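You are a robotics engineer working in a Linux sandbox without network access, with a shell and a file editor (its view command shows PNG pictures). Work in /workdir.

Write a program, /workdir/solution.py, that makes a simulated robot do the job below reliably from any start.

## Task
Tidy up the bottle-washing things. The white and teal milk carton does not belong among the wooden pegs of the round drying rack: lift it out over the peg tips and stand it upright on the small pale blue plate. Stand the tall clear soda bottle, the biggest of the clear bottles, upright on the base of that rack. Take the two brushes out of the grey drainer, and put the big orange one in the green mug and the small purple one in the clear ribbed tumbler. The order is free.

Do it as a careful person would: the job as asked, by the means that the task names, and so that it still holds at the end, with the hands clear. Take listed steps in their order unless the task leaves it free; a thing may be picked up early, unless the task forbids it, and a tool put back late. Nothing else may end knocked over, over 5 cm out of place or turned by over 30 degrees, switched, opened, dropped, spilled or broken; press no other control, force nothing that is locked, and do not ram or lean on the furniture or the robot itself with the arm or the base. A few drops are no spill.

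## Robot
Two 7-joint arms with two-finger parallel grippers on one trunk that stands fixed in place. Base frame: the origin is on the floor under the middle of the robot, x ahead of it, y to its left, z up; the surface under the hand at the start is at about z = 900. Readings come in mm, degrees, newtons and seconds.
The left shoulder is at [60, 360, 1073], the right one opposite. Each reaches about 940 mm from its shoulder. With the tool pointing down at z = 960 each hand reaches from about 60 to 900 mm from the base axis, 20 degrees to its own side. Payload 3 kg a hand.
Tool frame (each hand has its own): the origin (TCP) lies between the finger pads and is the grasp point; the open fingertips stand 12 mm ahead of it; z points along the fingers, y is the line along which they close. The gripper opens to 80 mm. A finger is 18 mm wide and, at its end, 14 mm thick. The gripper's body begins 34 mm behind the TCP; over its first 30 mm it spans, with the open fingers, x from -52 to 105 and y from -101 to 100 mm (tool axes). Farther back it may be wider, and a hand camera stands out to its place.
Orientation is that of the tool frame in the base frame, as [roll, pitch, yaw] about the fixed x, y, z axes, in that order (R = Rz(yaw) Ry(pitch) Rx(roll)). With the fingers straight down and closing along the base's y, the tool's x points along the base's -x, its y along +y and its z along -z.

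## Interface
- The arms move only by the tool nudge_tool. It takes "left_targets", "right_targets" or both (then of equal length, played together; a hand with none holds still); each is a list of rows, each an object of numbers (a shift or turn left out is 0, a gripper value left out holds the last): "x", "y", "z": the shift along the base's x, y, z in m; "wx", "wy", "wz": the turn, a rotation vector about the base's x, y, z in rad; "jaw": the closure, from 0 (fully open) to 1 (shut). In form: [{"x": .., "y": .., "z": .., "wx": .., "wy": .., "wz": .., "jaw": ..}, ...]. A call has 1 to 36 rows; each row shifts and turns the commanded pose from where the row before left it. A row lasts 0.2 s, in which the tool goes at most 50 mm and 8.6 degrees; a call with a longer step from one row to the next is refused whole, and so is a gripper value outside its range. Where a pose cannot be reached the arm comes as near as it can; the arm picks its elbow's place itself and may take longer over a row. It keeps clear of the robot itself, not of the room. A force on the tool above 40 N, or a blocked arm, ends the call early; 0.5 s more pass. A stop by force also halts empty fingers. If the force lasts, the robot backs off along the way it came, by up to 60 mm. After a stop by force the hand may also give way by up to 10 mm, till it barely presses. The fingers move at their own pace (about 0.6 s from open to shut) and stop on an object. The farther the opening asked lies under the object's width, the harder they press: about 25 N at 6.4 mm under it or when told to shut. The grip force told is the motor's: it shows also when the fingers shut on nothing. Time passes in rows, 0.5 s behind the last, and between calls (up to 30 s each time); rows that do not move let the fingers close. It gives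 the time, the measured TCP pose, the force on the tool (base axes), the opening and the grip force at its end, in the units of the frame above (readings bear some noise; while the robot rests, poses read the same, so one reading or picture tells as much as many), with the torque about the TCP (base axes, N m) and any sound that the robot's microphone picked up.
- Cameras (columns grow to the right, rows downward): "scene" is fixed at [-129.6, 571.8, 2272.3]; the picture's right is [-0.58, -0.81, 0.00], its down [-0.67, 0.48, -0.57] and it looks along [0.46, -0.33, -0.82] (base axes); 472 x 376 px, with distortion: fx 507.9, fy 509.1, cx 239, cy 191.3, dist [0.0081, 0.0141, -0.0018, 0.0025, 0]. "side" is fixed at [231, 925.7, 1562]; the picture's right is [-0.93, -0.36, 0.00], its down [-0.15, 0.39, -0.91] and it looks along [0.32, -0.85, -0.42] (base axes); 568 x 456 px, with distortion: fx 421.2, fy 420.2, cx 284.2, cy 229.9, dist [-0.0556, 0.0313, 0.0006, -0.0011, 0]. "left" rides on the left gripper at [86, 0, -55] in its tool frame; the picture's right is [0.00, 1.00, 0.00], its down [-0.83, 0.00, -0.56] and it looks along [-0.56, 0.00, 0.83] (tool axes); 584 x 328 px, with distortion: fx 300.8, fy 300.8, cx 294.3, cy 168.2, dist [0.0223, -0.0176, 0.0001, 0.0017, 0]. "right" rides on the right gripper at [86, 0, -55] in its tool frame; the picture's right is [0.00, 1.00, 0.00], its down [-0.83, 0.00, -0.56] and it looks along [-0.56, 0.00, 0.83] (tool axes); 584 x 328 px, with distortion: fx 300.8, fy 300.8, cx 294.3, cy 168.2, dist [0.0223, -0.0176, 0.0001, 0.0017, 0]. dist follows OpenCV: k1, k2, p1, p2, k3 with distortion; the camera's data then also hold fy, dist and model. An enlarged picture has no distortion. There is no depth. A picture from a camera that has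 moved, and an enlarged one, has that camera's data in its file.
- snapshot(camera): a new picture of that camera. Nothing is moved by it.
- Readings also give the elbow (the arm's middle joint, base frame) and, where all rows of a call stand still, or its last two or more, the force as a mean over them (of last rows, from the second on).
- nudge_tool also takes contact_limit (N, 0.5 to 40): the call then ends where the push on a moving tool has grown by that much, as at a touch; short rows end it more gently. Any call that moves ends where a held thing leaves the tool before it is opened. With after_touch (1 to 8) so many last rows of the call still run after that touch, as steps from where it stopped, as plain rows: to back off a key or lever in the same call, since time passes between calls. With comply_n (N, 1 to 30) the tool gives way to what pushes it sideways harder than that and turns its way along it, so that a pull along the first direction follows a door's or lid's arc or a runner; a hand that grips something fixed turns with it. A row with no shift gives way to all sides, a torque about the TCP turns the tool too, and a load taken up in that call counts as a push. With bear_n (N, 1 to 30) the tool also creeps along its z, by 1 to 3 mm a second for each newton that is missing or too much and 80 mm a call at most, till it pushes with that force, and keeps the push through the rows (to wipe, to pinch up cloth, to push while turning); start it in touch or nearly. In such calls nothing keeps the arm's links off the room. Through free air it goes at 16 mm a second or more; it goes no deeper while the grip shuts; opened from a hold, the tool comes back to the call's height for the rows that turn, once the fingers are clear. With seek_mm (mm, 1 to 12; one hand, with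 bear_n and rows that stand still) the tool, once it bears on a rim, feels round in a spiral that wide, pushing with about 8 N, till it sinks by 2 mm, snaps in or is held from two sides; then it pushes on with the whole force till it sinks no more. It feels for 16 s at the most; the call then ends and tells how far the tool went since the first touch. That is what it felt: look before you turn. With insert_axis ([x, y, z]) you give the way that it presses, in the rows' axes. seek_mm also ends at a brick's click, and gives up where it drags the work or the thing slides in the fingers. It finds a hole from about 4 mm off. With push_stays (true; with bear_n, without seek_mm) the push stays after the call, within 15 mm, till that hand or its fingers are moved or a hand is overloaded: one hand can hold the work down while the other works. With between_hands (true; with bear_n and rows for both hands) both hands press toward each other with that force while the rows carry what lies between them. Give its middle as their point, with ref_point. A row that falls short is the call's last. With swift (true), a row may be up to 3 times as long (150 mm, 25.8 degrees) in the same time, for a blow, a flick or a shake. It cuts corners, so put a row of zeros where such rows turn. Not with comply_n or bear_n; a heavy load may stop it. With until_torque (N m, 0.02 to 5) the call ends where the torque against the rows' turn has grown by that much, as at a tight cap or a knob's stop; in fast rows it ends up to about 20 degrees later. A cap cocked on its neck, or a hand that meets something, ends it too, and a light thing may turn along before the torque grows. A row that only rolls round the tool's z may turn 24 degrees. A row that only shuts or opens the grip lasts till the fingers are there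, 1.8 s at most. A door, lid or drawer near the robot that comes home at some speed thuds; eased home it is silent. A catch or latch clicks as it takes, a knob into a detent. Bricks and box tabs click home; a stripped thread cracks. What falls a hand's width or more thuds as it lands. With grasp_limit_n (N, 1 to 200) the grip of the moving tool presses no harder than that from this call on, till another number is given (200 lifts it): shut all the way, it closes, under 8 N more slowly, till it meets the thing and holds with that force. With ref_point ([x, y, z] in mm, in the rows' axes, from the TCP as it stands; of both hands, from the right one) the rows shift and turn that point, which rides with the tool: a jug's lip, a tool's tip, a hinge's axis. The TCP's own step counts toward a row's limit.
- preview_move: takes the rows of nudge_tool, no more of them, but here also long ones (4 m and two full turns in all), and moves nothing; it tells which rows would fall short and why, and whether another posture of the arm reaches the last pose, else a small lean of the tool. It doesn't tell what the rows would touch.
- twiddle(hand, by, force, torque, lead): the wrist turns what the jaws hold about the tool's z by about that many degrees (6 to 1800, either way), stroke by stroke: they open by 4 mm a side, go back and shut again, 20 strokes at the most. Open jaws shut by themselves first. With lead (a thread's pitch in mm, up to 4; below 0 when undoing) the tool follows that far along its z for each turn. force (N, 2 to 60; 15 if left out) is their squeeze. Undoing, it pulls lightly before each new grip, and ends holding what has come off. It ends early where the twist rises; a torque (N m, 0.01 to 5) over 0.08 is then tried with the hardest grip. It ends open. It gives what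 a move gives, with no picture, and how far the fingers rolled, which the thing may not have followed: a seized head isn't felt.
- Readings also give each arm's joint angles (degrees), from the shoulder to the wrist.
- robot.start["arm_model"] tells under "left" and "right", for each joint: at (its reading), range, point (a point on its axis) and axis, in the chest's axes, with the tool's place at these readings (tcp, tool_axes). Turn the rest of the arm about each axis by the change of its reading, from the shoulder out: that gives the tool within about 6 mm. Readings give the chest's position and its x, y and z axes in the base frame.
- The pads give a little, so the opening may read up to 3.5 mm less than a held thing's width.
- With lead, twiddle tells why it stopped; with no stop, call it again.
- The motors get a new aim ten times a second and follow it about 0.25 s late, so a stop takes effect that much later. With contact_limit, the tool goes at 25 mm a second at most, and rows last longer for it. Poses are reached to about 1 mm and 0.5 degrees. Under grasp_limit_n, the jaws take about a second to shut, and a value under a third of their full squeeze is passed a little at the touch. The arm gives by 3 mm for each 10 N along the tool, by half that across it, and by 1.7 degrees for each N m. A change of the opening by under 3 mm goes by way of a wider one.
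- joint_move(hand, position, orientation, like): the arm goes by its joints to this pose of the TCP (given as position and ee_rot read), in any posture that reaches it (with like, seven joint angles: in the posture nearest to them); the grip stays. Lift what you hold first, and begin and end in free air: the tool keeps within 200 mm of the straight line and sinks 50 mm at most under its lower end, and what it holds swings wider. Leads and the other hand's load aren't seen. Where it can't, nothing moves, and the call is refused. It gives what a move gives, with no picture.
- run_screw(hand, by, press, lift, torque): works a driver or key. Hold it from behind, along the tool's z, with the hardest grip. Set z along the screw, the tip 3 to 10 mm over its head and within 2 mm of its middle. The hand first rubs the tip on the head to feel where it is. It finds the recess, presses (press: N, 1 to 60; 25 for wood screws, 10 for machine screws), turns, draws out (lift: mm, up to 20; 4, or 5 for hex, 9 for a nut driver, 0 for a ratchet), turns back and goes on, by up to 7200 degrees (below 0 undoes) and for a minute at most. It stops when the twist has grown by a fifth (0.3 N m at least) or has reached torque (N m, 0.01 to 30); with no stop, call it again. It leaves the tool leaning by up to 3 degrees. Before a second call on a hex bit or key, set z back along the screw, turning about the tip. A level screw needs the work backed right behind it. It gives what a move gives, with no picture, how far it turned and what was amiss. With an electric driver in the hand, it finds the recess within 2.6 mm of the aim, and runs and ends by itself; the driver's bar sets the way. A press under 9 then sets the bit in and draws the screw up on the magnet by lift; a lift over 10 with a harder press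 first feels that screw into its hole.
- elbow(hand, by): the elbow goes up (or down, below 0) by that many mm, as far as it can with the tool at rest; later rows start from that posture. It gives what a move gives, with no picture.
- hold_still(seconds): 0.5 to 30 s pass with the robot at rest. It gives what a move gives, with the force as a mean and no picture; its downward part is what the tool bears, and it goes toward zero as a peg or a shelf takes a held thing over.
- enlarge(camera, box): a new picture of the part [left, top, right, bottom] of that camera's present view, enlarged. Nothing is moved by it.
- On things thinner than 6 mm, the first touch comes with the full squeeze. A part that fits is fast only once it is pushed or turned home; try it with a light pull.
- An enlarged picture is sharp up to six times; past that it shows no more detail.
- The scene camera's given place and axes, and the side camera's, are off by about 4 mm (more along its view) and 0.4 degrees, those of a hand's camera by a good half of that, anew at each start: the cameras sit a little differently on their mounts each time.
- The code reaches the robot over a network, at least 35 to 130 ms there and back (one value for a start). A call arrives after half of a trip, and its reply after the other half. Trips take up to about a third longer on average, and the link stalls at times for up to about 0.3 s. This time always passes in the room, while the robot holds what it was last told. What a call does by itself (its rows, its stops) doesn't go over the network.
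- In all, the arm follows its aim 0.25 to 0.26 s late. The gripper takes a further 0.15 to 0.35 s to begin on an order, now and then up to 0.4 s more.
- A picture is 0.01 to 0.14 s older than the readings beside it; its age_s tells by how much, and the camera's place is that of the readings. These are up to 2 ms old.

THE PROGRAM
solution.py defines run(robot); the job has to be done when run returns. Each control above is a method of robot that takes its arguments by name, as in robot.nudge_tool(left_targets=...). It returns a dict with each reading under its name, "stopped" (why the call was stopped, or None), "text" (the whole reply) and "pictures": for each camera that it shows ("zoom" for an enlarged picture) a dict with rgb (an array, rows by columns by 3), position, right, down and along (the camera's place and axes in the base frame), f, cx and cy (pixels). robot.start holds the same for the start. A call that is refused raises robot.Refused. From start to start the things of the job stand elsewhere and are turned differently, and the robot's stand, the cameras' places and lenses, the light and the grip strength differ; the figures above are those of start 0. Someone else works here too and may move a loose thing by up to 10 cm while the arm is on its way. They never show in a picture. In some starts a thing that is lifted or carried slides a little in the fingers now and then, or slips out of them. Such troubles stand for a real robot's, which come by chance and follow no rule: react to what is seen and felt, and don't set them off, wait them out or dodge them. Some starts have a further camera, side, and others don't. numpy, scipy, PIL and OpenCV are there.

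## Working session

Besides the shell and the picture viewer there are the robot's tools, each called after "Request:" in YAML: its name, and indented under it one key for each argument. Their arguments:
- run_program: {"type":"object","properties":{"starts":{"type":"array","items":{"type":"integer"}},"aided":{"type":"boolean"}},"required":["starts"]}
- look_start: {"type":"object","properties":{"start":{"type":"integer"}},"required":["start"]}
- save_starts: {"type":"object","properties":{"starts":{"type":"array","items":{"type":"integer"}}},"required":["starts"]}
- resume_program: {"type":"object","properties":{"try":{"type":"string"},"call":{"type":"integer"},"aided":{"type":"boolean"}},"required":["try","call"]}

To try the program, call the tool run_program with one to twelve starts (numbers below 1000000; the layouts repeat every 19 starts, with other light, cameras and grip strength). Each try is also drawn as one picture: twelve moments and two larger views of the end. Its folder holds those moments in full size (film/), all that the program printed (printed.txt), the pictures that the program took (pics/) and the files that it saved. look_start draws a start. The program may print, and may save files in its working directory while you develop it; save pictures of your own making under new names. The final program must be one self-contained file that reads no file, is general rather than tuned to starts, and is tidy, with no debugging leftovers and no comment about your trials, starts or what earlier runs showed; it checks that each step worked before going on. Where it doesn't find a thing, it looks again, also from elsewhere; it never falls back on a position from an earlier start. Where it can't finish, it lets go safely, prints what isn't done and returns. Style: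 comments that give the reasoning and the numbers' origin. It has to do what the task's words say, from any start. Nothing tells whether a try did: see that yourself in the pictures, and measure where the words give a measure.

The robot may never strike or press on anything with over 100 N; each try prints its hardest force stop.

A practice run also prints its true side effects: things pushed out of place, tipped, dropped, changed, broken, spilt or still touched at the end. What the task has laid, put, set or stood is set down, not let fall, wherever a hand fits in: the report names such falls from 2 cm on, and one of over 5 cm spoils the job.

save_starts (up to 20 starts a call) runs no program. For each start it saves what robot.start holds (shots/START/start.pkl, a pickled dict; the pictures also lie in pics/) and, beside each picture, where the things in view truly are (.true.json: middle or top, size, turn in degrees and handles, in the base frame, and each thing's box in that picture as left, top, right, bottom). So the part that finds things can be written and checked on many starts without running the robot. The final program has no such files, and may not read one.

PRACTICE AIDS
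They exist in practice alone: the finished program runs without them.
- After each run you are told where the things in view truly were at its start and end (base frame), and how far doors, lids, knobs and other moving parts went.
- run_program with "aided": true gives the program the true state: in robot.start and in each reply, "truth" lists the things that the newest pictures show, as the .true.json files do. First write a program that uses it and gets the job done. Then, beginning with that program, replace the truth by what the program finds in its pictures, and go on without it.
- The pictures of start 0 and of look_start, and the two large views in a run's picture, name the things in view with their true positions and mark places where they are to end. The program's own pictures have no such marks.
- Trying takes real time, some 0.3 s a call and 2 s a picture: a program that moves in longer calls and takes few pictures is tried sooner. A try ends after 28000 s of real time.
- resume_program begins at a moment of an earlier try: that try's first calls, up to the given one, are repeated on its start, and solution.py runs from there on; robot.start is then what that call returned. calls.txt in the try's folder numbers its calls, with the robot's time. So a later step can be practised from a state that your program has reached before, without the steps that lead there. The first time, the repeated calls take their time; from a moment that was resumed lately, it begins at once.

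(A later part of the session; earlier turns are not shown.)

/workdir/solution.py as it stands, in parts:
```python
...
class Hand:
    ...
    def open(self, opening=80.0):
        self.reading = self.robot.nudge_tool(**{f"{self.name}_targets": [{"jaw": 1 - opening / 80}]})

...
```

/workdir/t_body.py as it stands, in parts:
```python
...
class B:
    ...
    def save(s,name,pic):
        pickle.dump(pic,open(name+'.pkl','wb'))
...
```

```bash
cd /workdir && python - <<'E'
from PIL import Image, ImageDraw
import glob
W,H=219,164
m=Image.new('RGB',(W*8,H*6))
for k,s in enumerate(range(501,513)):
    fs=sorted(glob.glob(f'runs/032_start{s}/pics/*.png'))[-16:]
    for j,i in enumerate((1,5,11,15)):
        im=Image.open(fs[i]).convert('RGB').rotate(180); w,h=im.size
        im=im.crop((w//2-h*2//3,0,w//2+h*2//3,h)).resize((W,H))
        if j==0: ImageDraw.Draw(im).text((3,3),str(s),fill='red')
        m.paste(im,((k%2*4+j)*W,k//2*H))
m.save('v/m.png')
E
grep -nE "open\(|pickle|start [0-9]|TODO|debug" solution.py
```

```text
1121:                self.open(0.0)  # a stop halts the fingers too, which would hide a loss
1180:    def open(self, opening=80.0):
1198:        self.open(thing.opening)
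1209:        self.open(0.0)
1228:        self.open(self.load.opening)
1261:            self.open()
```

View /workdir/v/m.png

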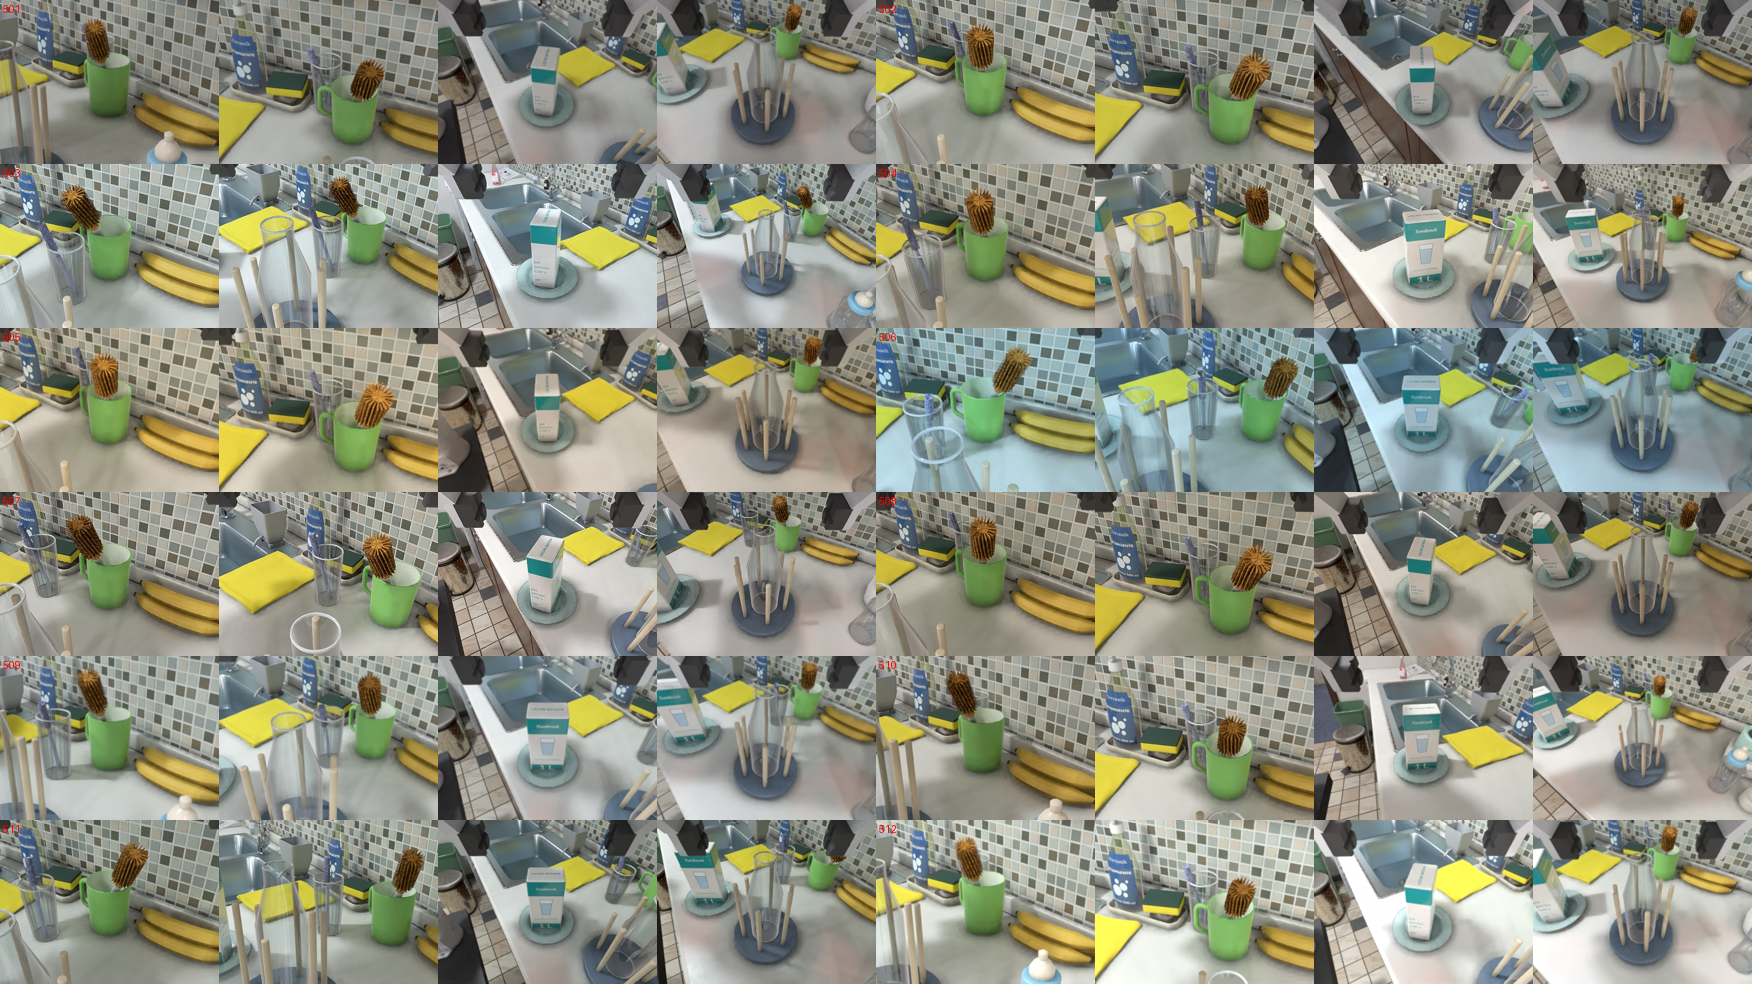

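Request:
run_program:
  starts: [513,514,515,516,517,518,519]

```text
start 513: the program ran to its end; ended at 516 s after 352 calls; force stops 0; side effects: none; picture: runs/033_start513/film.png
truly, at the start (base frame, mm): milk carton middle [500.0, -100.0, 1017.0], turned -37.0 degrees; dessert plate middle [361.0, 142.0, 909.0], turned 83.0 degrees; soda bottle middle [404.0, -438.0, 1012.0], turned 84.0 degrees; bottle drying rack middle [500.0, -100.0, 1000.0], turned -90.0 degrees; bottle brush middle [784.0, 425.0, 1020.0], turned -90.0 degrees; green plastic mug middle [792.0, 12.0, 959.0], turned 90.0 degrees; teat brush middle [764.0, 440.0, 990.0], turned -90.0 degrees; ribbed tumbler middle [840.0, 77.0, 968.0], turned -90.0 degrees; blue baby bottle teat middle [580.0, -345.0, 1061.0], turned -90.0 degrees; pink baby bottle teat middle [575.0, -435.0, 1061.0], turned -90.0 degrees
truly, at the end (base frame, mm): milk carton middle [362.0, 139.0, 1000.0], turned -41.0 degrees; dessert plate middle [362.0, 139.0, 909.0], turned 88.0 degrees; soda bottle middle [500.0, -101.0, 1034.0], turned 134.0 degrees; bottle drying rack middle [500.0, -100.0, 1000.0], turned -90.0 degrees; bottle brush middle [764.0, -22.0, 1014.0], turned -103.0 degrees; green plastic mug middle [792.0, 12.0, 959.0], turned 90.0 degrees; teat brush middle [839.0, 89.0, 986.0], turned -56.0 degrees; ribbed tumbler middle [840.0, 77.0, 968.0], turned -90.0 degrees; pink baby bottle teat middle [575.0, -435.0, 1061.0], turned -90.0 degrees; blue baby bottle teat middle [580.0, -345.0, 1061.0], turned -90.0 degrees; steam steriliser lid middle [684.0, -620.0, 1152.0], turned to -0.0 degrees (shut 0.0, open 88.0)
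truly, parts that move: steam steriliser lid turns from 0 (shut) to 88 (open) degrees: -0 at the start, -0 to -0 on the way, -0 at the end; dish soap bottle pump slides from 0 (shut) to 14 (open) mm: -0 at the start, -0 to -0 on the way, -0 at the end; bottle warmer dial turns from 0 (shut) to 110 (open) degrees: 0 at the start, 0 to 0 on the way, 0 at the end; kitchen tap spout turns from 0 (shut) to 75 (open) degrees: 0 at the start, 0 to 0 on the way, 0 at the end; kitchen tap lever turns from 0 (shut) to 28 (open) degrees: -0 at the start, -0 to -0 on the way, -0 at the end
All four things are in their places.

start 514: the program ran to its end; ended at 634 s after 409 calls; force stops 0; side effects: none; picture: runs/033_start514/film.png
truly, at the start (base frame, mm): milk carton middle [500.0, -100.0, 1017.0], turned -37.0 degrees; dessert plate middle [414.0, 244.0, 909.0], turned -63.0 degrees; soda bottle middle [279.0, -314.0, 1012.0], turned 171.0 degrees; bottle drying rack middle [500.0, -100.0, 1000.0], turned -90.0 degrees; bottle brush middle [784.0, 425.0, 1020.0], turned -90.0 degrees; green plastic mug middle [792.0, 12.0, 959.0], turned 90.0 degrees; teat brush middle [764.0, 440.0, 990.0], turned -90.0 degrees; ribbed tumbler middle [683.0, 21.0, 968.0], turned 143.0 degrees; blue baby bottle teat middle [580.0, -345.0, 1061.0], turned -90.0 degrees
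truly, at the end (base frame, mm): milk carton middle [414.0, 243.0, 1000.0], turned -120.0 degrees; dessert plate middle [415.0, 243.0, 909.0], turned -59.0 degrees; soda bottle middle [496.0, -101.0, 1034.0], turned -99.0 degrees; bottle drying rack middle [499.0, -102.0, 1000.0], turned -88.0 degrees; bottle brush middle [778.0, -36.0, 1014.0], turned -137.0 degrees; green plastic mug middle [792.0, 12.0, 959.0], turned 90.0 degrees; teat brush middle [673.0, 16.0, 987.0], turned -128.0 degrees; ribbed tumbler middle [683.0, 21.0, 968.0], turned 143.0 degrees; pink baby bottle teat middle [575.0, -435.0, 1061.0], turned -90.0 degrees; blue baby bottle teat middle [580.0, -345.0, 1061.0], turned -90.0 degrees; steam steriliser lid middle [684.0, -620.0, 1152.0], turned to -0.0 degrees (shut 0.0, open 88.0)
truly, parts that move: steam steriliser lid turns from 0 (shut) to 88 (open) degrees: -0 at the start, -0 to -0 on the way, -0 at the end; dish soap bottle pump slides from 0 (shut) to 14 (open) mm: -0 at the start, -0 to -0 on the way, -0 at the end; bottle warmer dial turns from 0 (shut) to 110 (open) degrees: 0 at the start, 0 to 0 on the way, 0 at the end; kitchen tap spout turns from 0 (shut) to 75 (open) degrees: 0 at the start, 0 to 0 on the way, 0 at the end; kitchen tap lever turns from 0 (shut) to 28 (open) degrees: -0 at the start, -0 to -0 on the way, -0 at the end
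Trouble with the milk carton: the milk carton is not between the fingers.
Trouble with the milk carton: the milk carton is not between the fingers.
All four things are in their places.

start 515: the program ran to its end; ended at 529 s after 346 calls; force stops 0; side effects: none; picture: runs/033_start515/film.png
truly, at the start (base frame, mm): milk carton middle [600.0, -150.0, 1017.0], turned -37.0 degrees; dessert plate middle [463.0, 118.0, 909.0], turned -157.0 degrees; soda bottle middle [501.0, -377.0, 1012.0], turned -73.0 degrees; bottle drying rack middle [600.0, -150.0, 1000.0], turned -90.0 degrees; bottle brush middle [884.0, 375.0, 1020.0], turned -90.0 degrees; green plastic mug middle [892.0, -38.0, 959.0], turned 90.0 degrees; teat brush middle [864.0, 390.0, 990.0], turned -90.0 degrees; ribbed tumbler middle [758.0, -82.0, 968.0], turned 77.0 degrees; dish soap bottle pump middle [917.0, 228.0, 1164.0], slid to -0.0 (shut 0.0, open 14.0)
truly, at the end (base frame, mm): milk carton middle [466.0, 117.0, 1000.0], turned 49.0 degrees; dessert plate middle [466.0, 117.0, 909.0], turned -151.0 degrees; soda bottle middle [599.0, -148.0, 1034.0], turned -53.0 degrees; bottle drying rack middle [600.0, -149.0, 1000.0], turned -90.0 degrees; bottle brush middle [859.0, -56.0, 1015.0], turned -81.0 degrees; green plastic mug middle [892.0, -38.0, 959.0], turned 90.0 degrees; teat brush middle [760.0, -69.0, 987.0], turned -89.0 degrees; ribbed tumbler middle [758.0, -82.0, 968.0], turned 77.0 degrees
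truly, parts that move: dish soap bottle pump slides from 0 (shut) to 14 (open) mm: -0 at the start, -0 to -0 on the way, -0 at the end; bottle warmer dial turns from 0 (shut) to 110 (open) degrees: 0 at the start, 0 to 0 on the way, 0 at the end; kitchen tap spout turns from 0 (shut) to 75 (open) degrees: 0 at the start, 0 to 0 on the way, 0 at the end; kitchen tap lever turns from 0 (shut) to 28 (open) degrees: -0 at the start, -0 to -0 on the way, -0 at the end; steam steriliser lid turns from 0 (shut) to 88 (open) degrees: -0 at the start, -0 to -0 on the way, -0 at the end
All four things are in their places.

start 516: the program ran to its end; ended at 554 s after 348 calls; force stops 0; side effects: none; picture: runs/033_start516/film.png
truly, at the start (base frame, mm): milk carton middle [550.0, -150.0, 1017.0], turned -37.0 degrees; dessert plate middle [442.0, 139.0, 909.0], turned 63.0 degrees; soda bottle middle [350.0, -515.0, 1012.0], turned -63.0 degrees; bottle drying rack middle [550.0, -150.0, 1000.0], turned -90.0 degrees; bottle brush middle [834.0, 375.0, 1020.0], turned -90.0 degrees; green plastic mug middle [842.0, -38.0, 959.0], turned 90.0 degrees; teat brush middle [814.0, 390.0, 990.0], turned -90.0 degrees; ribbed tumbler middle [743.0, 38.0, 968.0], turned 91.0 degrees; blue baby bottle teat middle [630.0, -395.0, 1061.0], turned -90.0 degrees
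truly, at the end (base frame, mm): milk carton middle [442.0, 140.0, 1000.0], turned 49.0 degrees; dessert plate middle [443.0, 140.0, 909.0], turned 64.0 degrees; soda bottle middle [547.0, -150.0, 1034.0], turned -13.0 degrees; bottle drying rack middle [550.0, -150.0, 1000.0], turned -90.0 degrees; bottle brush middle [827.0, -85.0, 1014.0], turned -90.0 degrees; green plastic mug middle [842.0, -37.0, 959.0], turned 90.0 degrees; teat brush middle [749.0, 48.0, 987.0], turned -84.0 degrees; ribbed tumbler middle [743.0, 38.0, 968.0], turned 91.0 degrees; pink baby bottle teat middle [625.0, -485.0, 1061.0], turned -90.0 degrees; blue baby bottle teat middle [630.0, -395.0, 1061.0], turned -90.0 degrees
truly, parts that move: dish soap bottle pump slides from 0 (shut) to 14 (open) mm: -0 at the start, -0 to -0 on the way, -0 at the end; bottle warmer dial turns from 0 (shut) to 110 (open) degrees: 0 at the start, 0 to 0 on the way, 0 at the end; steam steriliser lid turns from 0 (shut) to 88 (open) degrees: -0 at the start, -0 to -0 on the way, -0 at the end; kitchen tap spout turns from 0 (shut) to 75 (open) degrees: 0 at the start, 0 to 0 on the way, 0 at the end; kitchen tap lever turns from 0 (shut) to 28 (open) degrees: -0 at the start, -0 to -0 on the way, -0 at the end; steam steriliser start button slides from 0 (shut) to 3 (open) mm: -0 at the start, -0 to -0 on the way, -0 at the end
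All four things are in their places.

start 517: the program ran to its end; ended at 551 s after 376 calls; force stops 0; side effects: none; picture: runs/033_start517/film.png
truly, at the start (base frame, mm): milk carton middle [500.0, -200.0, 1017.0], turned -37.0 degrees; dessert plate middle [414.0, 80.0, 909.0], turned 28.0 degrees; soda bottle middle [301.0, -349.0, 1012.0], turned -98.0 degrees; bottle drying rack middle [500.0, -200.0, 1000.0], turned -90.0 degrees; bottle brush middle [784.0, 325.0, 1020.0], turned -90.0 degrees; green plastic mug middle [792.0, -87.0, 959.0], turned 90.0 degrees; teat brush middle [764.0, 340.0, 990.0], turned -90.0 degrees; ribbed tumbler middle [608.0, -20.0, 968.0], turned 152.0 degrees
truly, at the end (base frame, mm): milk carton middle [413.0, 78.0, 1000.0], turned -39.0 degrees; dessert plate middle [414.0, 78.0, 909.0], turned 39.0 degrees; soda bottle middle [501.0, -200.0, 1034.0], turned 10.0 degrees; bottle drying rack middle [501.0, -200.0, 1000.0], turned -90.0 degrees; bottle brush middle [763.0, -120.0, 1014.0], turned -104.0 degrees; green plastic mug middle [792.0, -87.0, 959.0], turned 90.0 degrees; teat brush middle [607.0, -31.0, 987.0], turned -107.0 degrees; ribbed tumbler middle [608.0, -20.0, 968.0], turned 152.0 degrees; blue baby bottle teat middle [580.0, -445.0, 1061.0], turned -90.0 degrees; pink baby bottle teat middle [575.0, -535.0, 1061.0], turned -90.0 degrees
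truly, parts that move: dish soap bottle pump slides from 0 (shut) to 14 (open) mm: -0 at the start, -0 to -0 on the way, -0 at the end; kitchen tap spout turns from 0 (shut) to 75 (open) degrees: 0 at the start, 0 to 0 on the way, 0 at the end; bottle warmer dial turns from 0 (shut) to 110 (open) degrees: 0 at the start, 0 to 0 on the way, 0 at the end; steam steriliser lid turns from 0 (shut) to 88 (open) degrees: -0 at the start, -0 to -0 on the way, -0 at the end; kitchen tap lever turns from 0 (shut) to 28 (open) degrees: -0 at the start, -0 to -0 on the way, -0 at the end
Trouble with the milk carton: the milk carton is not between the fingers.
All four things are in their places.

start 518: the program ran to its end; ended at 528 s after 351 calls; force stops 0; side effects: none; picture: runs/033_start518/film.png
truly, at the start (base frame, mm): milk carton middle [500.0, -200.0, 1017.0], turned -37.0 degrees; dessert plate middle [413.0, 119.0, 909.0], turned -111.0 degrees; soda bottle middle [424.0, -562.0, 1012.0], turned -42.0 degrees; bottle drying rack middle [500.0, -200.0, 1000.0], turned -90.0 degrees; bottle brush middle [784.0, 325.0, 1020.0], turned -90.0 degrees; green plastic mug middle [792.0, -88.0, 959.0], turned 90.0 degrees; teat brush middle [764.0, 340.0, 990.0], turned -90.0 degrees; ribbed tumbler middle [696.0, 43.0, 968.0], turned 29.0 degrees; dish soap bottle pump middle [817.0, 178.0, 1164.0], slid to -0.0 (shut 0.0, open 14.0)
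truly, at the end (base frame, mm): milk carton middle [415.0, 120.0, 1002.0], turned 49.0 degrees; dessert plate middle [413.0, 118.0, 909.0], turned -107.0 degrees; soda bottle middle [499.0, -198.0, 1034.0], turned 9.0 degrees; bottle drying rack middle [500.0, -201.0, 1000.0], turned -91.0 degrees; bottle brush middle [765.0, -124.0, 1014.0], turned -105.0 degrees; green plastic mug middle [792.0, -88.0, 959.0], turned 90.0 degrees; teat brush middle [703.0, 51.0, 987.0], turned -75.0 degrees; ribbed tumbler middle [696.0, 43.0, 968.0], turned 29.0 degrees; blue baby bottle teat middle [580.0, -445.0, 1061.0], turned -90.0 degrees; pink baby bottle teat middle [575.0, -535.0, 1061.0], turned -90.0 degrees
truly, parts that move: dish soap bottle pump slides from 0 (shut) to 14 (open) mm: -0 at the start, -0 to -0 on the way, -0 at the end; kitchen tap spout turns from 0 (shut) to 75 (open) degrees: 0 at the start, 0 to 0 on the way, 0 at the end; bottle warmer dial turns from 0 (shut) to 110 (open) degrees: 0 at the start, 0 to 0 on the way, 0 at the end; steam steriliser lid turns from 0 (shut) to 88 (open) degrees: -0 at the start, -0 to -0 on the way, -0 at the end; kitchen tap lever turns from 0 (shut) to 28 (open) degrees: -0 at the start, -0 to -0 on the way, -0 at the end
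All four things are in their places.

start 519: the program ran to its end; ended at 548 s after 347 calls; force stops 0; side effects: none; picture: runs/033_start519/film.png
truly, at the start (base frame, mm): milk carton middle [550.0, -150.0, 1017.0], turned -37.0 degrees; dessert plate middle [420.0, 156.0, 909.0], turned 74.0 degrees; soda bottle middle [385.0, -477.0, 1012.0], turned -127.0 degrees; bottle drying rack middle [550.0, -150.0, 1000.0], turned -90.0 degrees; bottle brush middle [834.0, 375.0, 1020.0], turned -90.0 degrees; green plastic mug middle [842.0, -37.0, 959.0], turned 90.0 degrees; teat brush middle [814.0, 390.0, 990.0], turned -90.0 degrees; ribbed tumbler middle [776.0, 90.0, 968.0], turned -47.0 degrees; blue baby bottle teat middle [630.0, -395.0, 1061.0], turned -90.0 degrees
truly, at the end (base frame, mm): milk carton middle [419.0, 157.0, 1000.0], turned 49.0 degrees; dessert plate middle [420.0, 156.0, 909.0], turned 83.0 degrees; soda bottle middle [550.0, -149.0, 1034.0], turned -86.0 degrees; bottle drying rack middle [550.0, -151.0, 1000.0], turned -90.0 degrees; bottle brush middle [814.0, -70.0, 1014.0], turned -104.0 degrees; green plastic mug middle [842.0, -37.0, 959.0], turned 90.0 degrees; teat brush middle [780.0, 99.0, 986.0], turned -73.0 degrees; ribbed tumbler middle [776.0, 90.0, 968.0], turned -47.0 degrees; pink baby bottle teat middle [625.0, -485.0, 1061.0], turned -90.0 degrees; blue baby bottle teat middle [630.0, -395.0, 1061.0], turned -90.0 degrees
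truly, parts that move: dish soap bottle pump slides from 0 (shut) to 14 (open) mm: -0 at the start, -0 to -0 on the way, -0 at the end; bottle warmer dial turns from 0 (shut) to 110 (open) degrees: 0 at the start, 0 to 0 on the way, 0 at the end; steam steriliser lid turns from 0 (shut) to 88 (open) degrees: -0 at the start, -0 to -0 on the way, -0 at the end; kitchen tap spout turns from 0 (shut) to 75 (open) degrees: 0 at the start, 0 to 0 on the way, 0 at the end; kitchen tap lever turns from 0 (shut) to 28 (open) degrees: -0 at the start, -0 to -0 on the way, -0 at the end; steam steriliser start button slides from 0 (shut) to 3 (open) mm: -0 at the start, -0 to -0 on the way, -0 at the end
All four things are in their places.
```

```bash
cd /workdir && python - <<'E'
from PIL import Image, ImageDraw
import glob
W,H=219,164
m=Image.new('RGB',(W*8,H*4))
for k,s in enumerate(range(513,520)):
    fs=sorted(glob.glob(f'runs/033_start{s}/pics/*.png'))[-16:]
    for j,i in enumerate((1,5,11,15)):
        im=Image.open(fs[i]).convert('RGB').rotate(180); w,h=im.size
        im=im.crop((w//2-h*2//3,0,w//2+h*2//3,h)).resize((W,H))
        if j==0: ImageDraw.Draw(im).text((3,3),str(s),fill='red')
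        m.paste(im,((k%2*4+j)*W,k//2*H))
m.save('v/m.png')
E
cat src/p[0-4]*.py | cmp - solution.py && echo "solution.py is the clean build"
```

```text
solution.py is the clean build
```

View /workdir/v/m.png

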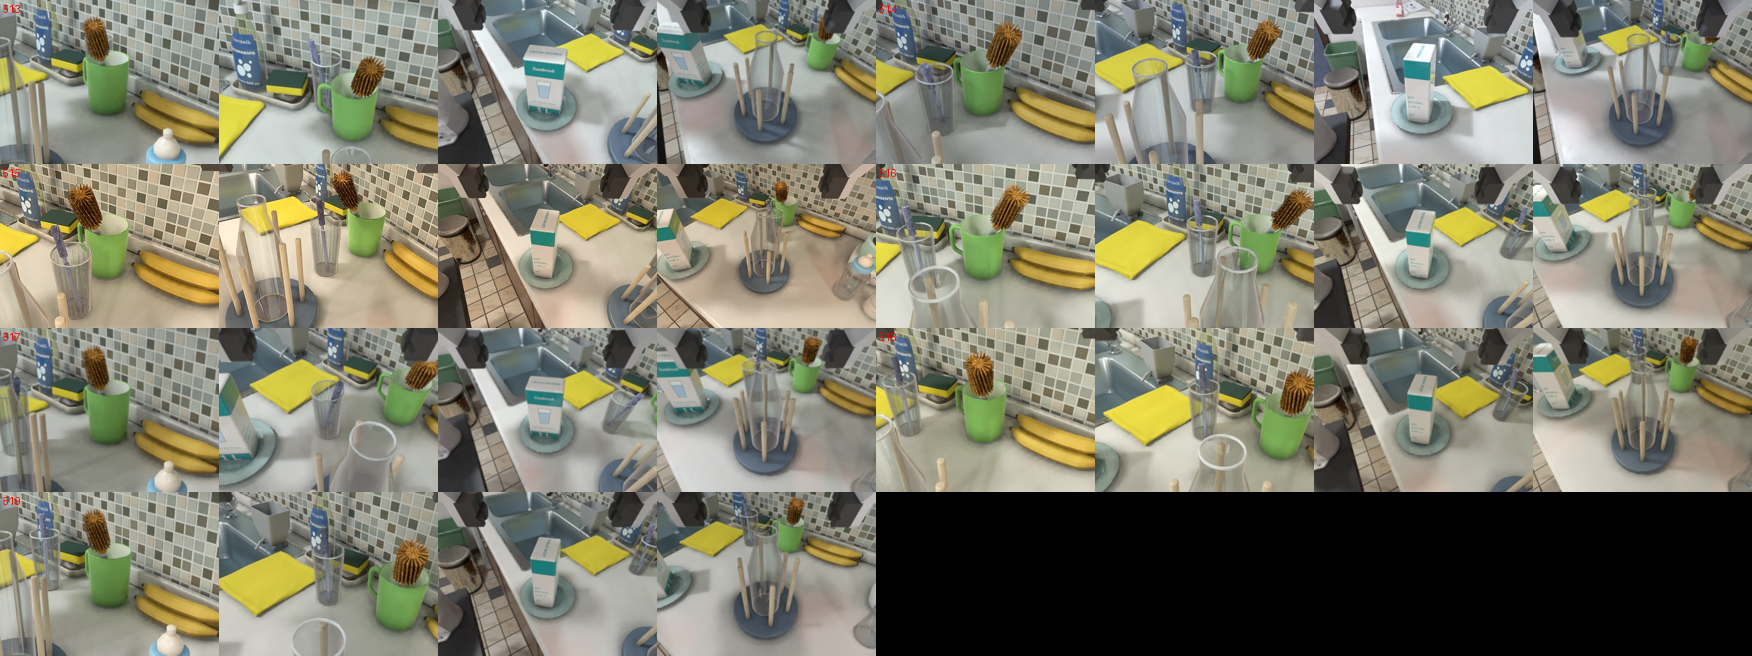

